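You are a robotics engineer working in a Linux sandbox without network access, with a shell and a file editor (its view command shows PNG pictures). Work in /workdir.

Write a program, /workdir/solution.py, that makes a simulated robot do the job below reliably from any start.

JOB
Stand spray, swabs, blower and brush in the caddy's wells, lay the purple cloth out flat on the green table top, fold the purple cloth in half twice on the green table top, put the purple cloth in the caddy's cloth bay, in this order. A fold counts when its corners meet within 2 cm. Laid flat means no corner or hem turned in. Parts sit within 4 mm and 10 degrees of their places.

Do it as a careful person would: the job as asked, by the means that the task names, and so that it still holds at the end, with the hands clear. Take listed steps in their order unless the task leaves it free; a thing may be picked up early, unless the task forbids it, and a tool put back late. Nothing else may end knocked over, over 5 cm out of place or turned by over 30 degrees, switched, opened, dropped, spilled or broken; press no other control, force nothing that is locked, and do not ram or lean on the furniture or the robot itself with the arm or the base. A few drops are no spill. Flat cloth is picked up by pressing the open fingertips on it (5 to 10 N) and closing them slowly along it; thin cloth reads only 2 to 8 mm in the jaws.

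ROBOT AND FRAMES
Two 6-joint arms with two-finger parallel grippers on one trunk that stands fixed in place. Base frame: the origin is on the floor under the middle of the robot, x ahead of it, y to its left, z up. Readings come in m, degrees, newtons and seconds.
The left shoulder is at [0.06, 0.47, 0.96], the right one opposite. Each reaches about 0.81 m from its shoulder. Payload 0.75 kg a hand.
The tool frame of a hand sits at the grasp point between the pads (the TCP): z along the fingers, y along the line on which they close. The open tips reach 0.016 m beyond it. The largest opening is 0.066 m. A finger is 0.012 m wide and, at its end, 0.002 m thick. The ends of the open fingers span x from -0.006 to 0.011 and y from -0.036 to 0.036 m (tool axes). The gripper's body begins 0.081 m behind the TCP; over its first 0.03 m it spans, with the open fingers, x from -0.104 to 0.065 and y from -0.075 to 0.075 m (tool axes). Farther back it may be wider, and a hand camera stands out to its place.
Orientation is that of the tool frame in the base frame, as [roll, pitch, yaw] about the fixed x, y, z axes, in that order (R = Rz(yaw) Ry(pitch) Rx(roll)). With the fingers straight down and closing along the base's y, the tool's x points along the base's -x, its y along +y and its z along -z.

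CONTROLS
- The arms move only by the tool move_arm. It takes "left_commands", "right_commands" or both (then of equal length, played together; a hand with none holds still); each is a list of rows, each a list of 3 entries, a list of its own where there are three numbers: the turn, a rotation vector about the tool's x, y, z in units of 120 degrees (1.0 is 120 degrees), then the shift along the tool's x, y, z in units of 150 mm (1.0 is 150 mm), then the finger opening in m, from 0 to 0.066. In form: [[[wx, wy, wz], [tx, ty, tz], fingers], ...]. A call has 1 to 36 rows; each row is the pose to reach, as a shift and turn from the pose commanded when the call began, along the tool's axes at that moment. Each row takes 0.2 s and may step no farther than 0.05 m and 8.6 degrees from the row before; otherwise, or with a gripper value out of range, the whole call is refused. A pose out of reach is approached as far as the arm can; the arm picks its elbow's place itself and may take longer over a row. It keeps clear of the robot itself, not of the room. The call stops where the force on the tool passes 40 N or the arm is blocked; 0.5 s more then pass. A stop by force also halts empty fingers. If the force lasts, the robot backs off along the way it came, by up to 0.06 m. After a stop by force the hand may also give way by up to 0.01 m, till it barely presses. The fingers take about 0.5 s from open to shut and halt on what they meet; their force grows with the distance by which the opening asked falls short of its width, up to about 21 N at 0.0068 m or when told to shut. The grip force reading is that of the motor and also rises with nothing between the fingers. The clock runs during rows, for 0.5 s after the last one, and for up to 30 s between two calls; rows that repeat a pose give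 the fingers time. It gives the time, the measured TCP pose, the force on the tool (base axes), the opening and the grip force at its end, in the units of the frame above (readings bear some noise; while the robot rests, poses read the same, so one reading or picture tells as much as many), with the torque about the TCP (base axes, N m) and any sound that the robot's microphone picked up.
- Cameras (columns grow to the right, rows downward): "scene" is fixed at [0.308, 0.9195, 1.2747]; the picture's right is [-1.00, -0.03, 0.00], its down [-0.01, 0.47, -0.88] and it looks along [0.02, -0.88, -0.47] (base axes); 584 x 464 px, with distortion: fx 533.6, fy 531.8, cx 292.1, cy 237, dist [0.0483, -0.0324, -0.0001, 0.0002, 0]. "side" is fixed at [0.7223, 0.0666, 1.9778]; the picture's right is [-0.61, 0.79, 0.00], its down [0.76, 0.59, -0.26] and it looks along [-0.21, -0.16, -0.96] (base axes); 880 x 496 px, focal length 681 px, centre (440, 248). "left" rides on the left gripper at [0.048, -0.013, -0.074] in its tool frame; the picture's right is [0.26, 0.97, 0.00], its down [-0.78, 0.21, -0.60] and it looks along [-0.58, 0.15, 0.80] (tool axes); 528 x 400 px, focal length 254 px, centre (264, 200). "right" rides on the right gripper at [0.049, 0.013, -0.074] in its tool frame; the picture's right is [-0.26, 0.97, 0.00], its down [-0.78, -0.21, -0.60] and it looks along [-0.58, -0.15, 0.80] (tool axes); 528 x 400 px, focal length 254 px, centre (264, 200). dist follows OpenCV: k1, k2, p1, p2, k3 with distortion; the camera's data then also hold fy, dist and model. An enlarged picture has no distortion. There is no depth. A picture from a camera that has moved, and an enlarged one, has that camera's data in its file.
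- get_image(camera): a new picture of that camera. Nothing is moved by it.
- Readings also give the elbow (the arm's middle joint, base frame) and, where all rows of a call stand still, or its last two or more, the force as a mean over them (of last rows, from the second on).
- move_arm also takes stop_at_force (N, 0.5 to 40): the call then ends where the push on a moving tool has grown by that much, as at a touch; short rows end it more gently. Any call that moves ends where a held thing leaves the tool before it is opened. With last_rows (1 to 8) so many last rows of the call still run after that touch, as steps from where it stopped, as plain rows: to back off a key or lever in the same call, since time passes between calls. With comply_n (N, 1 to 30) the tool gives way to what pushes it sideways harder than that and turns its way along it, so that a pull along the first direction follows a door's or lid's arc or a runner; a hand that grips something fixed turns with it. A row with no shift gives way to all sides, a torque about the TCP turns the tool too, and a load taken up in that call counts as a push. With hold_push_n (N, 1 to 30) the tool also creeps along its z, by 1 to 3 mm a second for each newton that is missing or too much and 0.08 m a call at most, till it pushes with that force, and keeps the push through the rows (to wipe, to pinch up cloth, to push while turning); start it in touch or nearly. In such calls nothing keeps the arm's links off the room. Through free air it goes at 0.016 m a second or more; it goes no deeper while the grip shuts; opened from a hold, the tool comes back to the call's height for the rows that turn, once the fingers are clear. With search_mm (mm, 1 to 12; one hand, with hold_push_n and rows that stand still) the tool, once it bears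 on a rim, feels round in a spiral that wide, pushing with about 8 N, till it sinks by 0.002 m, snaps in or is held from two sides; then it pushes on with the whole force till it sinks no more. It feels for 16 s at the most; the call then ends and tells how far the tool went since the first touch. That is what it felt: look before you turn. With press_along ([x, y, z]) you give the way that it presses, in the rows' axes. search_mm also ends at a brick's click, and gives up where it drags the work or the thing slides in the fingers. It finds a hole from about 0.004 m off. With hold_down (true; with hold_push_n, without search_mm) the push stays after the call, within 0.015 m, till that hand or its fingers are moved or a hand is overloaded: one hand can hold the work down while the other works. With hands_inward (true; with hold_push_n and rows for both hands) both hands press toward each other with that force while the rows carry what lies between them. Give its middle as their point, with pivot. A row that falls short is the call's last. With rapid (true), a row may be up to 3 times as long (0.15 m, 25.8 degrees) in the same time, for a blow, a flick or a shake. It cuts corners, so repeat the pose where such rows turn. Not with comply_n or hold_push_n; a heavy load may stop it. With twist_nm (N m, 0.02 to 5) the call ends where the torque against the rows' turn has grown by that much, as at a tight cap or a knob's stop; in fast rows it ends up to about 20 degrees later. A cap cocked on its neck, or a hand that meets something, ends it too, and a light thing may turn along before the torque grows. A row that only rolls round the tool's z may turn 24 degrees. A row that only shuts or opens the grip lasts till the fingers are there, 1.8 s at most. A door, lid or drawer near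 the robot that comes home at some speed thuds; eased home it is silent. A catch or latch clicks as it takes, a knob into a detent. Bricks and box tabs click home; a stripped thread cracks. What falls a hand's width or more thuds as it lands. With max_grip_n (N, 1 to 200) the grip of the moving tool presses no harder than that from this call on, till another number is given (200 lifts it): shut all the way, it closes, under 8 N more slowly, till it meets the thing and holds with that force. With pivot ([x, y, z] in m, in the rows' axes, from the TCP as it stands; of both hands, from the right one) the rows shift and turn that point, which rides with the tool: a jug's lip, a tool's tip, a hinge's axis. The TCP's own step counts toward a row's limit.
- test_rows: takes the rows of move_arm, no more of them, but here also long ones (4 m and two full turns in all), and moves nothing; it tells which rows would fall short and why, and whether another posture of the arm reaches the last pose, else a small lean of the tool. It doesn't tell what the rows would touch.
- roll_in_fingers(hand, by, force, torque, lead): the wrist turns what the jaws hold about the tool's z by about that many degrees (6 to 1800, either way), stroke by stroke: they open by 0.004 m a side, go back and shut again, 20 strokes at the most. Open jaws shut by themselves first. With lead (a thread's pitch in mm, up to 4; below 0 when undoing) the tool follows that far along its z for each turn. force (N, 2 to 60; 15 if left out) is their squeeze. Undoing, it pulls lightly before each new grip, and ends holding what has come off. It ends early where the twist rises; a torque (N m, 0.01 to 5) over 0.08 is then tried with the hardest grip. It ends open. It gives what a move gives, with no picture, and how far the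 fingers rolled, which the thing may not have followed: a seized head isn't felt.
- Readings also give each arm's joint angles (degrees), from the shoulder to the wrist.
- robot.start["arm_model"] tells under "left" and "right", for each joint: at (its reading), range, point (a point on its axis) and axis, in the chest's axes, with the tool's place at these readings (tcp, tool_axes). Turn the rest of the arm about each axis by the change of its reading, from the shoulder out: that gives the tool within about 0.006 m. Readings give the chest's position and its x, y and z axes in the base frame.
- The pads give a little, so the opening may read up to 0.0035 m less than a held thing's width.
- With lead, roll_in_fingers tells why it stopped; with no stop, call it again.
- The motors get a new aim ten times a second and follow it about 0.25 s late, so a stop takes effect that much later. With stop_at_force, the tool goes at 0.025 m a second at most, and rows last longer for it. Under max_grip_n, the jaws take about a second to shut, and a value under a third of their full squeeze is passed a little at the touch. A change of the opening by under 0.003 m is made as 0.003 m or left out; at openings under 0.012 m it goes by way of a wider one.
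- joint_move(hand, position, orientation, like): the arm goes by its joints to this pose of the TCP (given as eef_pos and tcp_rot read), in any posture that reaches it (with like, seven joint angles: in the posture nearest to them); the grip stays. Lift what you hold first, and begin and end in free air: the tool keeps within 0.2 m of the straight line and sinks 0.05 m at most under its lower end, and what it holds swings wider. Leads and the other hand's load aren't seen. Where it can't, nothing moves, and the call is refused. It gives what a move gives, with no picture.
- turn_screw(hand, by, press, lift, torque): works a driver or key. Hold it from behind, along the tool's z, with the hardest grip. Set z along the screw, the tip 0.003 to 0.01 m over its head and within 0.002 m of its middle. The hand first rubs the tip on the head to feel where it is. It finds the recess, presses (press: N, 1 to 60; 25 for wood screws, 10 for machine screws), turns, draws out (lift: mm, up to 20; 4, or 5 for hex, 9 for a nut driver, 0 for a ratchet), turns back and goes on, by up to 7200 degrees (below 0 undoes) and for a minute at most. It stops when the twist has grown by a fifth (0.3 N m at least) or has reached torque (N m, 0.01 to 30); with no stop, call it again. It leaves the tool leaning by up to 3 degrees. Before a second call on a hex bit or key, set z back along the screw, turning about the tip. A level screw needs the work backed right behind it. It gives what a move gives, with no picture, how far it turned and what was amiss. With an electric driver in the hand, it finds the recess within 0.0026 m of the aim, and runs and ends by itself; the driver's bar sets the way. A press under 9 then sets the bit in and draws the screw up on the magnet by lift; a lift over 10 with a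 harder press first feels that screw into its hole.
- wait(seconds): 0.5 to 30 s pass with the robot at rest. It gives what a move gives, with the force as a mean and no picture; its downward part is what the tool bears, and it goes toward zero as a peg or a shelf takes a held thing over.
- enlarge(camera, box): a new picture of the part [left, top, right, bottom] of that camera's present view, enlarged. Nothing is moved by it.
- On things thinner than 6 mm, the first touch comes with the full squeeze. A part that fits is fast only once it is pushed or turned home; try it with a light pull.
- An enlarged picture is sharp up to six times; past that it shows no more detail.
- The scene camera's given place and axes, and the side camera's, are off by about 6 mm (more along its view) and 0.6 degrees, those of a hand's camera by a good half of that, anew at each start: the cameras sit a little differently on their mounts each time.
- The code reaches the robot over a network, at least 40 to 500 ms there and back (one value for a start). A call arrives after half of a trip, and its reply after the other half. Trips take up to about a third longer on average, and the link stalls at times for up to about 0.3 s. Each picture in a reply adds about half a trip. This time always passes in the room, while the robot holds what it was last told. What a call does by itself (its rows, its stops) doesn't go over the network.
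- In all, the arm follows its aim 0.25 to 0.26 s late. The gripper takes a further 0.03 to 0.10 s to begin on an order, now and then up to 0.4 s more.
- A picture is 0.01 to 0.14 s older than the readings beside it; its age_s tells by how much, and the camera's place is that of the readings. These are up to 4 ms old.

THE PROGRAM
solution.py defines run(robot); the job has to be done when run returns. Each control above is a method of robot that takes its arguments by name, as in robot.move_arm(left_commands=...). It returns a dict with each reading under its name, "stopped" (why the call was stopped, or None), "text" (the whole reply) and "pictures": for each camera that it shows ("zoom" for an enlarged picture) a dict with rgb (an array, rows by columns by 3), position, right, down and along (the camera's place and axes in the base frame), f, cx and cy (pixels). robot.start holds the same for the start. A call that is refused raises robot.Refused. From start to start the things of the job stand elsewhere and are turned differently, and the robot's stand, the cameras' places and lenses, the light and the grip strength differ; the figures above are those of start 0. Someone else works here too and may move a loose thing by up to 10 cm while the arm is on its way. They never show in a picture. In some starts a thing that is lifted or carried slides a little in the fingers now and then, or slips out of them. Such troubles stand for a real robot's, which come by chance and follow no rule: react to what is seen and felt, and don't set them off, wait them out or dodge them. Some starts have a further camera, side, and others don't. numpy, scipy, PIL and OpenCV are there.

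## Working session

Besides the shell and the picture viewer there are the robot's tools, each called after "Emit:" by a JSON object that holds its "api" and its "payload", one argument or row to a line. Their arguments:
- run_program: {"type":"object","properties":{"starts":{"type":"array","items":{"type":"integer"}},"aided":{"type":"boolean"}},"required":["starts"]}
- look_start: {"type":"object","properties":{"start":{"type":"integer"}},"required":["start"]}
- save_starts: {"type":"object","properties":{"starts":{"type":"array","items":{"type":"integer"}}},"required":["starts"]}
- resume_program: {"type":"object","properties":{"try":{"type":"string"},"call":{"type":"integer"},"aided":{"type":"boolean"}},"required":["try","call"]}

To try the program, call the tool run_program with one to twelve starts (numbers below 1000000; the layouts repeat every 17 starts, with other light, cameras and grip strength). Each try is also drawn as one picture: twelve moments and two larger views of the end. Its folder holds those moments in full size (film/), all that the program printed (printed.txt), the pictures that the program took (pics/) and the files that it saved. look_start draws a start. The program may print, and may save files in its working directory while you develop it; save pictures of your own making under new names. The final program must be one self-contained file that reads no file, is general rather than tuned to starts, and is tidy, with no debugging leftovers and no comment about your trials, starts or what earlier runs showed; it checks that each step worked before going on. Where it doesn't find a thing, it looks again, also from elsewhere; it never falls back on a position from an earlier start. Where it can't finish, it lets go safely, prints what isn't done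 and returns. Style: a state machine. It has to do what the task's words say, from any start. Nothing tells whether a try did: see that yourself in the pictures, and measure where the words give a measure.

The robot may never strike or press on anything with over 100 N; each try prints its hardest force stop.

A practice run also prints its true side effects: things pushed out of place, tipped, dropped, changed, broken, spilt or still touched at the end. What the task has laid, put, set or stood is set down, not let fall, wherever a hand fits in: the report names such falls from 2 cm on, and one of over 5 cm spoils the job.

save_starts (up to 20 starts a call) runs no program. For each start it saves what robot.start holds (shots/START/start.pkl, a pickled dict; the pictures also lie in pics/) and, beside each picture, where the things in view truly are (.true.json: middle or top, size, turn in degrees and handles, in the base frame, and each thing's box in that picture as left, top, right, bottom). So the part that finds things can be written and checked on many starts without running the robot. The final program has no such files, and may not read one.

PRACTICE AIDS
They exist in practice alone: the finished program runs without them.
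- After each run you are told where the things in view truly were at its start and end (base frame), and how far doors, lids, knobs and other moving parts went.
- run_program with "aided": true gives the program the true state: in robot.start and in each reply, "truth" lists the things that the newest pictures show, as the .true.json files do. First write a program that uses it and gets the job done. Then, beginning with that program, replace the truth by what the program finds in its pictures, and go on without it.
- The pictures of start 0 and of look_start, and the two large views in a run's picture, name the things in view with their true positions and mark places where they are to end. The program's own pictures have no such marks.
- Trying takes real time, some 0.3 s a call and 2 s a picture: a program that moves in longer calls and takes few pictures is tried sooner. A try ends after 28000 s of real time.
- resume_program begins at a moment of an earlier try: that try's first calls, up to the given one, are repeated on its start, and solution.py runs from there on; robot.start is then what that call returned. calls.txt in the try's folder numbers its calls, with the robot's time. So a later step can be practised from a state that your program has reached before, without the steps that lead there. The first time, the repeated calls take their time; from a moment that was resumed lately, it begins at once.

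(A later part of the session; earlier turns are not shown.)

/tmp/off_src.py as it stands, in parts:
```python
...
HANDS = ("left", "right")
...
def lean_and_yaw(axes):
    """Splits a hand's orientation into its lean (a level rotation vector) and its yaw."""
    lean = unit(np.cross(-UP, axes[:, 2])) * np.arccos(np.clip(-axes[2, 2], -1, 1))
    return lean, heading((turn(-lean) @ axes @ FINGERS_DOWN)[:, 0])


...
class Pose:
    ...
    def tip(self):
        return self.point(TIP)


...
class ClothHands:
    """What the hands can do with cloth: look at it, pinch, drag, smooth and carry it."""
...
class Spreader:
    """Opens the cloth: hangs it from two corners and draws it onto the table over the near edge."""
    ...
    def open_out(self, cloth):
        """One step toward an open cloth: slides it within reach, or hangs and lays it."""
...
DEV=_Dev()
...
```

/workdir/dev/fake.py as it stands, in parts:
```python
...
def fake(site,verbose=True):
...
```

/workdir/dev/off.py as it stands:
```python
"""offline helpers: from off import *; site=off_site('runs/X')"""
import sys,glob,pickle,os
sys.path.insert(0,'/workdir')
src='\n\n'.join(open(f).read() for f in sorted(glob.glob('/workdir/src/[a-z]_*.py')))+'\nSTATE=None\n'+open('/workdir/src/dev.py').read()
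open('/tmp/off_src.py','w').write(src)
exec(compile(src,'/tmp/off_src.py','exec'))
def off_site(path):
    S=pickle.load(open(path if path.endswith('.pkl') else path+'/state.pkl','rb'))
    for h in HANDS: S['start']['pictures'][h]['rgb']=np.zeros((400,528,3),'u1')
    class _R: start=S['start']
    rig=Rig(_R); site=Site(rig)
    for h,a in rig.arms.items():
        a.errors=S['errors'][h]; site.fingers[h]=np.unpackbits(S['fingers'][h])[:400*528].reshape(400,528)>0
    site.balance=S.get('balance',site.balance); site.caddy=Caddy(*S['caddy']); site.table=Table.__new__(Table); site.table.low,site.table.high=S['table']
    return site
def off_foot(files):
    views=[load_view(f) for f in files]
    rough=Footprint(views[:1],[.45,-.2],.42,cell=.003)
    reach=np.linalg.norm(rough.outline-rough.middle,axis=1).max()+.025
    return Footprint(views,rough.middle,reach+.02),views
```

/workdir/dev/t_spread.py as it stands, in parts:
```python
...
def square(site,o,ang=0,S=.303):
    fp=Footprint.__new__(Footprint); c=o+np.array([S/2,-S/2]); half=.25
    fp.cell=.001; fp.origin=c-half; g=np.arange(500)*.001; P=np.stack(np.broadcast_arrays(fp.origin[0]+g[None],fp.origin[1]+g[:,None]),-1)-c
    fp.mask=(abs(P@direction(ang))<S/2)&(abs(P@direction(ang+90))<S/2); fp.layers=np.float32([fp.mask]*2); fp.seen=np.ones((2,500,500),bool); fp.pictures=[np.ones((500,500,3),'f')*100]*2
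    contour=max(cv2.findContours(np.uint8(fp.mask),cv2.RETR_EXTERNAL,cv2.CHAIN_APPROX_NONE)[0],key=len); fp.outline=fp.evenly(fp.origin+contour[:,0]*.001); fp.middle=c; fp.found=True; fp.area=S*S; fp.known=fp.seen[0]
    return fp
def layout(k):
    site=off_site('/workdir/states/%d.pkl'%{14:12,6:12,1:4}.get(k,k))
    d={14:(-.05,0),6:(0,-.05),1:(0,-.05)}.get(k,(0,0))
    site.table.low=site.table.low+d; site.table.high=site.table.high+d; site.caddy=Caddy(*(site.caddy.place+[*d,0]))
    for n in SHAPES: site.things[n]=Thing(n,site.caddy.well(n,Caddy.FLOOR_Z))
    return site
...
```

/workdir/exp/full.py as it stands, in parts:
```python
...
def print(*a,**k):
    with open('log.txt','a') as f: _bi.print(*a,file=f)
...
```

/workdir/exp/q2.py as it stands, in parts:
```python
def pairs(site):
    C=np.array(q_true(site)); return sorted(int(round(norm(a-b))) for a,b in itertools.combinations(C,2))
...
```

```bash
cd /workdir; cat dev/fake.py; cat > dev/t_lean.py <<'EOF'
import sys; sys.path.insert(0,'/workdir/dev')
from t_spread import *
for k in map(int,sys.argv[2:]):
   for ang in eval(sys.argv[1]):
    site=layout(k); fake(site,False); H=ClothHands(site); S=Spreader(H); H.stretch=lambda:.255; H.middle=np.zeros(2)
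    print('==== layout',k,ang); o=np.array([S.edge+.03+.13*np.sin(np.radians(abs(ang))),S.wall-.03-.14*np.sin(np.radians(abs(ang)))]); done=[]
    sh,lay,tg=S.shift,S.lay,H.together
    def shift(c,m): sh(c,m); done.append(m)
    def lay2(*a): lay(*a); done.append(None)
    def tg2(pairs,*a,**k):
        for i,h in enumerate(HANDS): print('  ',h[0],' '.join('%3d/%3d:%3.0f'%(p[i].tip[0]*1e3,p[i].tip[2]*1e3-740,np.degrees(np.arctan2(p[i].R[0,2],-p[i].R[2,2]))) for p in pairs),'yaw %.0f'%lean_and_yaw(pairs[-1][i].R)[1])
        tg(pairs,*a,**k)
    S.shift,S.lay,H.together=shift,lay2,tg2; H.slide=lambda h,by,t=0:None; DEV.snap=lambda *a:None
    try:
        for _ in range(4):
            S.open_out(square(site,o,ang))
            if done[-1] is None: break
            o=o+done[-1][:2]; ang+=done[-1][2]
    except Trouble as e: print('TROUBLE',e)
EOF
python dev/t_lean.py "[0]" 3 0 12 14 | cut -c1-200
```

```text
from off import *
def fake(site,verbose=True):
    def send(rows,**o):
        for n,l in rows.items():
            a=site.arms[n]
            for p,_ in l[::2]:
                q=a.solve(a.correction(a.q)@p,a.q); a.q=a.q if q is None else q
            a.aim,a.opening=l[-1]; a.read=a.aim; q=a.solve(a.correction(a.q)@a.aim,a.q); a.q=a.q if q is None else q; a.width=.0025 if a.opening==0 else a.opening
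        if len(rows)>1 and verbose: print('send',{n:(len(l),site.arms[n].pose.tip.round(3).tolist(),round(lean_and_yaw(l[-1][0].R)[1]),round(np.degrees(norm(lean_and_yaw(l[-1][0].R)[0])))) for n,l in rows.items()})
        return None
    site.rig.send=send; DEV.fixed={}
==== layout 3 0
   pair q1.00 q1.00 True
   pinch left [ 0.341 -0.02 ] yaw 90 lean 0 0.0025
   pinch right [ 0.588 -0.03 ] yaw 60 lean 37 0.0025
   l 343/100:  0 353/200:  2 368/290:  8 383/340: 16 yaw -0
   r 552/100: 23 538/200: 32 476/290: 29 383/340: 17 yaw -30
   l 223/340:  4 223/200:  0 223/ 60:  0 303/ 40:  0 383/ 30:  2 488/ 24: 28 488/ 12: 28 yaw -24
   r 223/340: 15 223/200: 17 223/ 60: 12 303/ 40: 17 383/ 30: 17 488/ 24: 17 488/ 12: 17 yaw -30
   laid False short 0.120 t 0
==== layout 0 0
   pair q1.00 q1.00 False
   shift [-0.012 -0.064  0.   ]
   pair q1.00 q1.00 True
   pinch left [ 0.381 -0.088] yaw 90 lean 20 0.0025
   pinch right [ 0.628 -0.098] yaw 60 lean 37 0.0025
   l 383/100: -2 397/200: -4 416/290: -1 435/340:  8 yaw -7
   r 592/100: 23 582/200: 32 523/290: 29 435/340: 17 yaw -30
   l 275/340:-11 275/200:-17 275/ 60:-20 355/ 40:-14 435/ 30: -4 479/ 24: 28 479/ 12: 28 yaw -24
   r 275/340: 17 275/200: 17 275/ 60: 17 355/ 40: 17 435/ 30: 17 479/ 24: 17 479/ 12: 17 yaw -30
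   laid False short 0.180 t 0
==== layout 12 0
   pair q1.00 q1.00 True
   pinch left [ 0.293 -0.022] yaw 90 lean 0 0.0025
   pinch right [ 0.541 -0.022] yaw 90 lean 37 0.0025
   l 295/100:  0 305/200:  0 320/290:  6 335/340: 12 yaw 0
   r 504/100:  3 493/200: 19 430/290: 25 335/340: 20 yaw 0
   l 201/340:  3 201/200:  0 201/ 60: -3 255/ 40:  0 335/ 30:  0 488/ 24: 36 488/ 12: 36 yaw -12
   r 201/340: 10 201/200: 12 201/ 84: 10 255/ 40: 11 335/ 30: 17 488/ 24: 20 488/ 12: 20 yaw 0
   laid False short 0.072 t 0
==== layout 14 0
   pair q1.00 q1.00 True
   pinch left [ 0.245 -0.033] yaw 60 lean 30 0.0025
   pinch right [ 0.493 -0.022] yaw 90 lean 20 0.0025
   l 247/100:-18 258/200:-26 272/290:-22 287/340: -3 yaw -34
   r 457/100:  2 448/200:  9 385/290: 17 287/340: 20 yaw 0
   l 201/340:-10 201/300:-12 252/220:-12 331/130: -8 422/ 50:  1 505/ 24: 23 505/ 12: 23 yaw -42
   r 201/340: 10 201/300: 10 252/220: 20 331/130: 20 422/ 50: 20 505/ 24: 20 505/ 12: 20 yaw 0
   laid False short 0.012 t 0
```

```bash
cd /workdir; cat src/d_stock.py
```

```text
# ------------------------------------------------------------------ standing the things in their wells

class Stocker:
    """Finds the four things, picks them up and seats them."""

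    GRIP_Z, BACK_OFF = 0.046, 0.1
    SLANTS = ((15, 0.34), (25, 0.36), (0, 0.34), (35, 0.42), (-15, 0.34))
    PAD = np.array([0.002, 0.0, 0.0])

    def __init__(self, site):
        self.site, self.rig, self.arms, self.things = site, site.rig, site.arms, site.things
        self.seated = []
        self.hand = self.held = None    # the hand that holds a thing, and the thing in that hand's frame
        self.looks = 0                  # how many pictures agree on how it is held

    # ---- looking

    def glance(self, target, asides=(0,)):
        """A slanting picture of a place on the table, by a hand that can get one; else None."""
        target = at(target, TABLE_Z + 0.03)
        for hand in [self.hand] if self.hand else HANDS if target[1] > -0.15 else HANDS[::-1]:
            for aside, (lean, distance) in itertools.product(asides, self.SLANTS):
                pose = self.site.viewpoint(hand, target, self.arms[hand].bearing(target) + aside, lean, distance)
                if pose.p[0] > 0.15 and self.site.allows(hand, pose):
                    self.site.use(hand)
                    self.site.travel(hand, pose, opening=None if self.hand else OPEN)
                    self.site.views.append(self.site.look(hand))
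                    return self.site.views[-1]
        return None

    def notice(self, view):
        """Takes note of the loose things that stand in a picture. Returns their names."""
        names = []
        for name in SHAPES:
            if name not in self.seated:
                known = self.things.get(name)
                thing = Evidence(name, [view]).standing(self.site.table, known and known.foot)
                if thing and (known is None or known.tilt < 1):
                    self.things[name] = thing
                    names.append(name)
        DEV.view("notice", view, caddy=self.site.caddy.place); DEV.things(self.site, names)  # DEV
        return names

    def lookouts(self):
        """Places to look at: first along the near edge, where most can be seen, then all over the table."""
        low, high = self.site.table.low, self.site.table.high
        ys = np.arange(high[1] - 0.1, low[1], -0.17)
        return ([(low[0] + 0.1, y) for y in ys[:4]] + [(low[0] + 0.28, y) for y in ys]
                + [(low[0] + 0.1, y) for y in ys[4:]] + [(low[0] + 0.04, y - 0.08) for y in ys[:4]])

    def take_stock(self):
        for place in self.lookouts():
            view = self.glance(place)
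            if view:
                self.notice(view)
            if len(self.things) == len(SHAPES):
                return

    def seek(self, name, near=None):
        """Looks for a thing until it is found, standing or lying."""
        places = self.lookouts()
        if near is not None:
            places = [near[:2]] + sorted(places, key=lambda place: norm(near[:2] - place))
        self.things.pop(name, None)
        for place in places:
            view = self.glance(place)
            if view is None:
                continue
            self.notice(view)
            guesses = list(filter(None, (self.things.pop(name, None), Evidence(name, [view]).lying(self.site.table))))
            if guesses:
                # from one side alone, a standing thing can look like a lying one
                view = self.glance(guesses[0].along(0.04), (60, -60, 40, -40, 20, -20, 0)) or view
                found = (list(filter(None, map(Evidence(name, [view]).again, guesses)))
                         or [guess for guess in guesses if guess.fit > 2 * Thing.SURE])
                DEV.view("seek", view, caddy=self.site.caddy.place); DEV.show("   seek", [(round(t.fit, 2), round(t.tilt)) for t in guesses], [(round(t.fit, 2), round(t.tilt)) for t in found])  # DEV
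                if found:
                    self.things[name] = max(found, key=lambda thing: thing.fit + 0.15 * (thing.tilt < 1))
                    return self.things[name]
        raise Trouble(f"the {name} was not found")

    def look_for_stray(self, name):
        """Counts a seated thing as loose again if it shows anywhere but in its well."""
        seated = self.things[name]
        self.seated.remove(name)
        with contextlib.suppress(Trouble):
            if norm((self.seek(name, seated.foot).foot - seated.foot)[:2]) > 0.02:
                return
        self.seated.append(name)
        self.things[name] = seated

    def feel_and_see(self):
        """Looks at the held thing. Returns it as it is now, and the picture."""
        if self.arms[self.hand].width < 0.003:
            raise Trouble(f"the {self.held.name} is not in the hand")
        view = self.site.look(self.hand)
        hidden, view.hidden = view.hidden, np.zeros_like(view.hidden)
        found = Evidence(self.held.name, [view]).held(view.hand, self.held.moved(view.hand))
        if found.fit > 0.5 * Thing.SURE:
            now, ends = found.moved(view.hand.inverse()), np.array([0.0, 0.08])
            slid = np.linalg.norm(now.along(ends) - self.held.along(ends), axis=1).max() > 0.004
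            self.looks = 1 if slid else self.looks + 1
            self.held = self.held.blended(now, 1 / min(self.looks, 4))
        thing = self.held.moved(view.hand)
        DEV.view("held", view, caddy=self.site.caddy.place, thing=(found.name, found.foot, found.axis))  # DEV
        DEV.show("   held", round(found.fit, 2), self.looks, (self.held.along(self.GRIP_Z) * 1e3).round(1), self.held.axis.round(3), view.width)  # DEV
        view.hidden = hidden | ndimage.binary_dilation(thing.mask(view), iterations=2)
        return thing, view

    def follow_caddy(self, view, guess=None):
        """Notes how the caddy has shifted, and the seated things with it. Returns whether it was seen."""
        view = copy.copy(view)
        for name in self.things:
            view.hidden = view.hidden | ndimage.binary_dilation(self.things[name].mask(view), iterations=3)
        caddy = (guess or self.site.caddy).refit(view, [name for name in SHAPES if name not in self.seated])
        if caddy:
            self.site.caddy = caddy
            for name in self.seated:
                self.things[name] = Thing(name, caddy.well(name, Caddy.FLOOR_Z))
        return caddy is not None

    def find_caddy_again(self):
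        was = self.site.caddy.pose.p
        for offset in ((0, 0.03), (-0.06, -0.06), (0, 0.12), (0.06, -0.1)):
            view = self.glance(was[:2] + offset)
            caddy = view and Caddy.search([view])
            if caddy and self.follow_caddy(view, caddy) and self.follow_caddy(view):
                DEV.show("   caddy again", self.site.caddy.place)  # DEV
                return
        raise Trouble("the caddy is not to be seen")

    # ---- planning

    def room(self, pose, opening, but=None):
        skin = pose.point(hand_skin(opening))
        return min(self.site.room(skin, but), skin[:, 2].min() - TABLE_Z + 0.005)

    def backed_off(self, pose, by=BACK_OFF):
        return pose.shifted(-by * pose.R[:, 2])

    def within_reach(self, hand, pose):
        return self.site.allows(hand, pose.shifted(-0.008 * UP), pose.shifted(0.07 * UP), self.backed_off(pose))

    def upright_at(self, hand, held, foot):
        """The best pose in which the hand has the held thing upright at `foot`, or None."""
        opening, bearing, options = 2 * held.shape.r.max() + 0.01, self.arms[hand].bearing(foot), []
        for yaw in np.arange(-165, 166, 15):
            R = spin(bearing + yaw) @ swing(FINGERS_DOWN @ held.axis, UP) @ FINGERS_DOWN
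            pose = Pose(foot - R @ held.foot, R)
            room = min(self.room(self.backed_off(pose, by).shifted(0.004 * UP), opening, held.name)
                       for by in (0, 0.03, 0.06))
            if room > 0.003:
                options.append(((yaw / 45) ** 2 + (max(0.014 - room, 0) / 0.004) ** 2, pose))
        options.sort(key=lambda option: option[0])
        return next((pose for _, pose in options if self.within_reach(hand, pose)), None)

    def grasps(self, hand, thing):
        """The grasps of a thing that the hand has room and reach for, the best first."""
        point, options = thing.along(self.GRIP_Z), []
        bearing = self.arms[hand].bearing(point)
        if thing.tilt < 45:
            ways = [(((lean - 10) / 20) ** 2 + (yaw / 60) ** 2, hand_axes(bearing + yaw, lean))
                    for lean in (0, 10, 20, 30, 38) for yaw in np.arange(-105, 106, 15)]
        else:
            foot = heading(-thing.axis)
            ways = [(((lean - 40) / 6) ** 2 + (wrap(yaw - bearing) / 90) ** 2, hand_axes(yaw, lean, foot))
                    for lean in (46, 40, 34, 28, 15, 0, -15, -30) for yaw in (foot, foot + 180)]
        for cost, R in ways:
            pose = Pose(point - R @ self.PAD, R)
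            too_low = TABLE_Z + 0.005 - pose.point(hand_skin(OPEN))[:, 2].min()
            pose = self.backed_off(pose, max(too_low, 0) / -R[2, 2])
            room = min(self.room(self.backed_off(pose, by), OPEN, thing.name) for by in (0, 0.03, 0.06, 0.1))
            if room > 0.006 and too_low < 0.014:
                options.append((cost + (max(0.025 - room, 0) / 0.008) ** 2, pose))
        options.sort(key=lambda option: option[0])
        return (pose for _, pose in options if self.within_reach(hand, pose))

    def free_spots(self, name, near):
        """Bare places on the table that the left hand reaches with ease, the nearest first."""
        table, ring = self.site.table, np.r_[[[0, 0]], 0.045 * direction(np.arange(0, 360, 30)).T]
        xs, ys = (np.arange(low + 0.06, high - 0.06, 0.025) for low, high in zip(table.low, table.high))
        spots = np.array([(x, y) for x in xs for y in ys
                          if 0.3 < norm(self.arms["left"].shoulder[:2] - (x, y)) < 0.585])
        around = np.concatenate([spots[:, None] + ring, np.full((len(spots), len(ring), 1), TABLE_Z)], 2)
        bare = np.max([view.sample(is_green(view.rgb) & ~view.hidden, around) for view in self.site.views], 0) > 0.5
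        rooms = {i: self.site.room(at(spots[i], TABLE_Z + 0.02)[None], name) for i in np.nonzero(bare.all(1))[0]}
        order = sorted(rooms, key=lambda i: norm(spots[i] - near[:2]) + 6 * max(0.1 - rooms[i], 0))
        return [at(spots[i], TABLE_Z) for i in order if rooms[i] > 0.045]

    def fit_to_seat(self, hand, held):
        """The pose in which the thing, held like this, is in its well; None if it cannot be put in so."""
        if hand == "left" and -held.axis[2] > np.cos(np.radians(27)) and abs(held.along(self.GRIP_Z)[0]) < 0.024:
            return self.upright_at(hand, held, self.site.caddy.well(held.name, Caddy.FLOOR_Z))
        return None

    def fit_to_stand(self, hand, held, near):
        """The pose in which the thing, held like this, stands on a free spot; None if there is none."""
        if -held.axis[2] > np.cos(np.radians(64)):
            spots = [spot for spot in self.free_spots(held.name, near) if norm(spot - self.arms[hand].shoulder) < 0.78]
            return next(filter(None, (self.upright_at(hand, held, spot) for spot in spots[:24:2])), None)
        return None

    def fit_to_lay(self, hand, held, near):
        """The pose in which the thing lies on a free spot, its foot away from the left shoulder; or None."""
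        level = swing(FINGERS_DOWN @ held.axis, at(FINGERS_DOWN @ held.axis, 0)) @ FINGERS_DOWN
        for spot in self.free_spots(held.name, near)[:24]:
            R = spin(self.arms["left"].bearing(spot) - heading(-level @ held.axis)) @ level
            pose = Pose(spot + UP * held.shape.radii[6] - R @ held.along(self.GRIP_Z), R)
            if self.site.room(pose.point(held.skin()), held.name) > 0.03 and self.within_reach(hand, pose):
                return pose
        return None

    def plan_pick(self, thing):
        """A hand and a grasp: to seat the thing at once, else to stand it nearer, else to lay it better."""
        purposes = (self.fit_to_seat,
                    lambda hand, held: self.fit_to_stand(hand, held, thing.foot),
                    lambda hand, held: thing.tilt > 45 and self.fit_to_lay(hand, held, thing.foot))
        for purpose in purposes:
            for hand in HANDS:
                tried = set()
                for grasp in self.grasps(hand, thing):
                    held = thing.moved(grasp.inverse())
                    if round(held.axis[0], 1) not in tried and purpose(hand, held):
                        return hand, grasp
                    tried.add(round(held.axis[0], 1))
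        raise Trouble(f"no hand can take the {thing.name}")

    # ---- handling

    def pick(self, hand, name, grasp):
        """Takes a thing with the planned grasp. Returns False if it has meanwhile gone from there."""
        site, arm, thing = self.site, self.arms[hand], self.things[name]
        site.use(hand)
        site.travel(hand, self.backed_off(grasp), opening=OPEN)
        view = site.look(hand)
        self.notice(view)
        found = Evidence(name, [view]).again(thing)
        if found is None:
            return False
        grasp = grasp.shifted(at(found.along(self.GRIP_Z) - thing.along(self.GRIP_Z), 0))
        if min(self.room(self.backed_off(grasp, by), OPEN, name) for by in (0, 0.03, 0.06)) < 0.002:
            return False
        grip = grasp.local(found.along(self.GRIP_Z))
        arm.aim = arm.read
        site.move(hand, self.backed_off(grasp, 0.085), grasp, step=0.025)
        for corrections_left in (2, 1, 0):
            view = site.look(hand)
            found = Evidence(name, [view]).again(found)
            DEV.view("around", view, caddy=self.site.caddy.place); DEV.show("   around", found and (round(found.fit, 2), (view.hand.local(found.along(self.GRIP_Z)) * 1e3).round(1)))  # DEV
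            if found is None:
                site.move(hand, self.backed_off(grasp), step=0.025)
                return False
            miss = found.along(self.GRIP_Z) - view.hand.point(grip)
            if norm(miss) < 0.003 or not corrections_left:
                break
            aim = self.rig.aimed(hand).shifted(miss)
            site.move(hand, self.backed_off(aim, 0.025), aim, step=0.025)
        self.rig.set_fingers({hand: 0.0}, rows=3)
        held = found.moved(arm.pose.inverse())
        self.hand, self.held, self.looks = hand, Thing(name, held.foot * [1, 0, 1], held.axis * [1, 0, 1]), 1
        del self.things[name]
        self.feel_and_see()
        self.lift(0.025)
        return True

    def lift(self, height):
        """Raises the held thing until all of it is this high over the table, even if it slides meanwhile."""
        for _ in range(3):
            here = self.rig.aimed(self.hand)
            short = TABLE_Z + height - self.arms[self.hand].pose.point(self.held.skin())[:, 2].min()
            if short < 0.008:
                return
            self.site.move(self.hand, self.arms[self.hand].drawn_in(here.shifted(UP * short)), step=0.02)
            self.feel_and_see()

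    def carry(self, goal):
        """Brings the hand over a pose, with its load no higher than it has to be."""
        hand, arm = self.hand, self.arms[self.hand]
        skin = np.r_[hand_skin(arm.width), self.held.skin()]

        def raised(pose, height):
            lowest = pose.point(self.held.skin())[:, 2].min()
            return arm.drawn_in(pose.shifted(UP * (TABLE_Z + height - lowest)))

        for height in (0.03, 0.06, 0.09, 0.14):
            ends = raised(self.rig.aimed(hand), height), raised(goal, height)
            swept = [arm.between(*ends, share).point(skin) for share in np.linspace(0, 1, 25)]
            if min(min(self.site.room(points), points[:, 2].min() - TABLE_Z) for points in swept) > 0.02:
                break
        self.lift(height)
        self.site.move(hand, raised(goal, height), step=0.03)

    def aim_at(self, thing, foot):
        """Brings the held thing upright to `foot`; the last bit is always the same way down, against play."""
        upright = swing(thing.axis, UP) if thing.tilt > 1.5 else np.eye(3)
        here = self.rig.aimed(self.hand)
        pose = Pose(foot - upright @ thing.foot, upright) @ here
        way = [pose.shifted(by) for by in (0.02 * UP + 0.004 * pose.R[:, 1], 0.016 * UP, 0 * UP)]
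        if thing.foot[2] < foot[2] + 0.004:
            way.insert(0, here.shifted(0.012 * UP))
        self.site.move(self.hand, *way, step=0.012)

    def press_down(self, depth):
        """Lets the hand sink by so much, or until it bears on something. Returns how far it sank."""
        arm = self.arms[self.hand]
        top = arm.pose.p[2]
        for _ in range(4):
            was = arm.pose.p[2]
            self.rig.send({self.hand: [(arm.aim, 0.0)] * 14}, hold_push_n=3, press_along=(-UP @ arm.aim.R).tolist())
            if top - arm.pose.p[2] > depth or was - arm.pose.p[2] < 0.006:
                break
        return top - arm.pose.p[2]

    def seat(self):
        """Lowers the held thing into its well, watching both. Returns False if it has to be brought anew."""
        name, unseen, misses, aims = self.held.name, 0, 0, 0
        while misses < 5:
            thing, view = self.feel_and_see()
            unseen = 0 if self.follow_caddy(view) else unseen + 1
            well = self.site.caddy.well(name)
            aim = well + (0, 1.5, -1.5, 3, -3)[misses] * 0.001 * unit(at(well - view.pose.p, 0))
            miss, height = norm((thing.foot - aim)[:2]), thing.foot[2] - well[2]
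            DEV.show("   seat", unseen, ((thing.foot - well) * 1e3).round(1), round(thing.tilt, 1), DEV.offset(name))  # DEV
            if unseen > 1 or thing.tilt > 12 or aims > 12:
                self.site.move(self.hand, self.rig.aimed(self.hand).shifted(0.04 * UP), step=0.02)
                if unseen:
                    self.find_caddy_again()
                return False
            if height < 0.009 and thing.tilt < 3 and miss < 0.0008 + 0.00015 * aims:
                sank = self.press_down(height + 0.016)
                DEV.show("   pressed", round(sank * 1e3, 1), round((height - sank) * 1e3, 1), DEV.offset(name))  # DEV
                if height - sank < -0.011:
                    return True
                misses, aims = misses + 1, 0
                self.site.move(self.hand, self.rig.aimed(self.hand).shifted((0.025 + sank) * UP), step=0.012)
            else:
                self.aim_at(thing, aim + 0.004 * UP)
                aims += 1
        return False

    def set_down(self, goal):
        """Puts the held thing on the table, the hand at about this pose."""
        self.carry(goal)
        standing = abs((goal.R @ self.held.axis)[2]) > 0.8
        foot = goal.point(self.held.foot)
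        for _ in range(3 if standing else 0):
            thing, _ = self.feel_and_see()
            if thing.tilt < 3 and thing.foot[2] < TABLE_Z + 0.012:
                break
            self.aim_at(thing, foot + 0.006 * UP)
        self.press_down(0.1)
        self.let_go()

    def let_go(self):
        hand, arm = self.hand, self.arms[self.hand]
        thing = self.held.moved(arm.pose)
        self.rig.set_fingers({hand: 2 * thing.shape.r.max() + 0.012}, rows=3)
        self.hand = self.held = None
        self.things[thing.name] = thing
        self.site.move(hand, arm.drawn_in(self.backed_off(self.rig.aimed(hand), 0.115)), step=0.025)
        self.rig.set_fingers({hand: OPEN})
        arm.aim = arm.read

    def is_seated(self, name, view):
        """Whether the picture shows the thing upright on the floor of its well."""
        self.follow_caddy(view)
        floor = self.site.caddy.well(name, Caddy.FLOOR_Z)
        thing = Evidence(name, [view]).upright([floor[:2]], floor[2])
        DEV.view("seated", view, caddy=self.site.caddy.place); DEV.show("   seated?", round(thing.fit, 2), ((thing.along(0.06) - floor - 0.06 * UP) * 1e3).round(1), round(thing.tilt, 1), DEV.offset(name))  # DEV
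        return thing.fit > 0.75 * Thing.SURE and norm((thing.foot - floor)[:2]) < 0.006
```

```bash
cd /workdir && wc -l src/*.py && cat src/h_fold.py
```

```text
   459 src/a_core.py
   236 src/b_caddy.py
   277 src/b_things.py
   205 src/c_survey.py
   370 src/d_stock.py
   137 src/dev.py
   249 src/e_clothsight.py
   390 src/f_cloth.py
   244 src/g_spread.py
   163 src/h_fold.py
   197 src/z_job.py
  2927 total
# ------------------------------------------------------------------ folding the cloth

class Folder:
    """Folds the cloth: lifts it by its middle line, so that the halves hang alike, and draws it onto the table."""

    RIDGE = 0.043       # the opening with which a ridge is pinched up
    AROUND = 0.05       # the opening with which the closed edge is taken
    BITE = 0.03         # how far within that edge the inner fingertip starts
    HIGH = 0.17         # how high the hands hold a hanging half
    DESCENT = ((0.18, 0.16), (0.15, 0.125), (0.1, 0.08), (0.04, 0.035), (0.0, 0.014))   # way left, and height

    def __init__(self, spreader):
        self.spreader, self.hands, self.site, self.arms = spreader, spreader.hands, spreader.site, spreader.arms

    # ---- where to take hold

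    def grips(self, places, turning=0):
        """For each hand a pose on the table, with the jaws across the line between the places and a little tilted; or None."""
        line, choices = heading(places[1] - places[0]), []
        for hand, place in zip(HANDS, places):
            wrists = {yaw: wrap(yaw - self.arms[hand].bearing(place)) for yaw in (line, line + 180)}
            options = [((wrist / 300) ** 2 + (lean / 60) ** 2, turn(at(0.033 * direction(line), 0)) @ hand_axes(yaw, lean))
                       for yaw, wrist in wrists.items() if max(abs(wrist), abs(wrist + turning)) < 145
                       for lean in self.hands.LEANS]
            choices.append([(cost, tip_pose(at(place, TABLE_Z), R)) for cost, R in options
                            if self.hands.can_press(hand, [place], R, self.RIDGE)])
            if not choices[-1]:
                return None
        return self.best_pair(choices)

    def best_pair(self, choices):
        """Of each hand's choices of (cost, pose), the cheapest two that keep the hands apart; or None."""
        pairs = sorted(itertools.product(*choices), key=lambda pair: pair[0][0] + pair[1][0])
        return next(((a, b) for (_, a), (_, b) in pairs
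                     if self.hands.apart(a, b) and self.hands.apart(a, b.shifted(0.04 * UP))), None)

    @staticmethod
    def across(sheet, side, insets):
        """Two places on the line from the middle of a side to the middle of the opposite one."""
        a, b = sheet.on_side(side), sheet.on_side(side + 2)
        return np.array([a + insets[0] * unit(b - a), b + insets[1] * unit(a - b)])

    def first_grips(self, sheet, shift=0):
        for side in sheet.side_facing(direction(100)), sheet.side_facing(direction(190)):
            places = self.across(sheet, side, (0.016, 0.016)) + shift
            poses = self.grips(places, wrap(-heading(places[1] - places[0])))
            if poses:
                return poses
        return None

    def second_grips(self, sheet, shift=0):
        return self.grips(self.across(sheet, sheet.side_facing(direction(90)), (0.02, 0.024)) + shift)

    def around(self, hand, point, inward):
        """Poses with one fingertip on the table beyond a point of an edge, and the other on the layers."""
        place = point + (self.BITE - self.AROUND / 2) * inward
        tilt = turn(0.065 * np.cross(at(inward, 0), UP))
        for yaw, lean in itertools.product(heading(inward) + np.array([90, -90]), self.hands.LEANS):
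            R, wrist = tilt @ hand_axes(yaw, lean), wrap(yaw - self.arms[hand].bearing(place))
            if abs(wrist) < 145 and self.hands.can_press(hand, [place], R, self.AROUND):
                # The hands lean apart already, as they must in the bay.
                leaning = R[1, 2] - (0.6 if hand == "right" else -0.3)
                yield (wrist / 300) ** 2 + 4 * leaning ** 2, tip_pose(at(place, TABLE_Z), R)

    def last_grips(self, sheet, shift=0):
        """For each hand a pose around the near edge, the closed one; or None."""
        side = sheet.side_facing(direction(180))
        a, b = sheet.on_side(side, 0.13) + shift, sheet.on_side(side, 0.87) + shift
        return self.best_pair([list(self.around(hand, point, direction(heading(b - a) + 90)))
                               for hand, point in zip(HANDS, (a, b))])

    def slide_for(self, sheet, grips):
        """The slide that brings the grips within reach; it takes the cloth over the table's edge only if it must."""
        spreader = self.spreader
        for overhang, gap in itertools.product((-0.04, -0.03, -0.06, -0.09, -0.13, -0.01, 0.01, 0.025, 0.045), (0.026, 0.016, 0.04)):
            x = max(spreader.edge - overhang, Site.STAND_X + 0.03) - sheet.outline[:, 0].min()
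            beside = sheet.outline[:, 0] + x > self.site.caddy.pose.p[0] - Caddy.HALF[0] - 0.015
            by = np.array([x, spreader.wall - gap - sheet.outline[beside, 1].max()])
            if all(grips(sheet, by + slack) for slack in ((0, 0), (0.004, -0.004), (0, 0.003))):
                return by
        raise Trouble("the hands cannot both get to the cloth")

    def within_reach(self, sheet, grips):
        """The poses in which to take hold, after sliding the cloth nearer if need be."""
        for _ in range(3):
            poses = grips(sheet)
            if poses:
                return poses
            by = self.slide_for(sheet, grips)
            ahead = min(0.4 * ((sheet.outline - sheet.middle) @ unit(by)).max(), 0.06)
            self.hands.drag(sheet.middle + ahead * unit(by), by)
            cloth = self.hands.scan(flat=True)
            was, sheet = sheet, sheet.moved_onto(cloth, by, self.spreader.edge)
            DEV.show("   nearer", by, "misfit %.4f" % sheet.misfit); DEV.sheet(self.site, Sheet(cloth))  # DEV
            if sheet.misfit > 0.008:
                break
            if cloth.outline[:, 0].min() > self.spreader.edge and abs(cloth.area / was.area - 1) < 0.03:
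                sheet = Sheet(cloth)
        raise Trouble("the cloth could not be slid within reach")

    # ---- drawing it down

    def carry(self, marks, most=45):
        """Takes what both hands hold through marks of (the left hand's place, the heading of their line, height)."""
        a, b = (self.arms[hand].pose.tip[:2] for hand in HANDS)
        axes, span = [steeper(self.arms[hand].pose.R, most) for hand in HANDS], norm(b - a) + 0.004
        marks = [(a, heading(b - a), 0.08), (a, heading(b - a), self.HIGH)] + marks
        way = [self.hands.both_aloft([at(place + aside * direction(line), TABLE_Z + height) for aside in (0, span)],
                                     [spin(line - heading(b - a)) @ R for R in axes]) for place, line, height in marks]
        DEV.way(self, way)  # DEV
        self.hands.together(way[:2])
        DEV.snap("up", "scene"); DEV.show("   widths", [a.width for a in self.arms.values()])  # DEV
        self.hands.together(way[2:3], rest=8)
        self.hands.together(way[3:], step=0.02)
        DEV.snap("down", "scene")  # DEV
        self.hands.release(*HANDS)

    # ---- the steps

    def fold_once(self, sheet):
        """Leaves a strip that runs away from the robot, its closed edge toward the caddy."""
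        hands = self.hands
        hands.pinch_ridge(self.within_reach(sheet, self.first_grips), self.RIDGE)
        a, b = (self.arms[hand].pose.tip[:2] for hand in HANDS)
        goal = np.array([max(self.spreader.edge, Site.STAND_X + 0.07) + 0.03, self.spreader.lane])
        start, line = goal - (0, self.DESCENT[0][0]), heading(b - a)
        self.carry([(a + share * (start - a), line * (1 - share), self.HIGH) for share in (0.25, 0.5, 0.75, 1)]
                   + [(goal - (0, left), 0, height) for left, height in self.DESCENT], most=10)
        hands.middle = goal + (0.14, -0.06)

    def fold_again(self, sheet):
        """Leaves a square with its newly closed edge toward the robot."""
        hands = self.hands
        hands.pinch_ridge(self.within_reach(sheet, self.second_grips), self.RIDGE)
        goal = np.array([max(self.spreader.edge, Site.STAND_X + 0.09) + 0.068, self.spreader.lane])
        self.carry([(goal + (left, 0), -90, height) for left, height in self.DESCENT])
        hands.middle = goal + (0.05, -0.055)

    def stow(self, sheet):
        """Takes the folded cloth by its closed edge, sets its open edge down in the bay and lays it back from there."""
        hands, caddy = self.hands, self.site.caddy
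        poses = self.within_reach(sheet, self.last_grips)
        hands.pinch_ridge(poses, self.AROUND, still=direction(heading(poses[1].tip - poses[0].tip) + 90), push=6)
        aside = Caddy.BAY[1] - 0.006 + np.array([0.5, -0.5]) * hands.span()
        axes = self.arms["right"].pose.R
        far = next((x for x in (0.08, 0.07) if hands.aloft("right", caddy.pose.point([x, aside[1], 0.125]), axes).R[2, 2] < -0.4), 0.06)
        way = ((0, 0.17), (0, 0.135), (0.03, 0.11), (0.07, 0.072), (0.11, 0.04), (0.13, 0.02))
        self.carry([(caddy.pose.point([far - back, aside[0], 0])[:2], np.degrees(caddy.place[2]) - 90, height) for back, height in way])
        hands.middle = caddy.pose.point([*Caddy.BAY, 0])[:2]

    def fetch(self, cloth):
        """Takes the cloth out of the bay again and puts it on the table."""
        place = cloth.inside(self.site.caddy.pose.point([*Caddy.BAY, 0])[:2], 0.025)
        poses = (tip_pose(at(place, TABLE_Z + Caddy.FLOOR_Z), hand_axes(yaw, lean))
                 for lean in self.hands.LEANS for yaw in (-45, -70, -20))
        pose = next((pose for pose in poses if self.site.allows("left", pose.shifted(-0.013 * UP), pose.shifted(0.04 * UP))
                     and self.hands.clear(pose.shifted(0.008 * UP), self.hands.GAP)), None)
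        if pose is None:
            raise GiveUp("the cloth cannot be taken out of the caddy")
        self.site.use("left")
        self.hands.pinch("left", pose, direction(180))
        self.hands.rise(0.1, "left")
        self.spreader.put_down()
```

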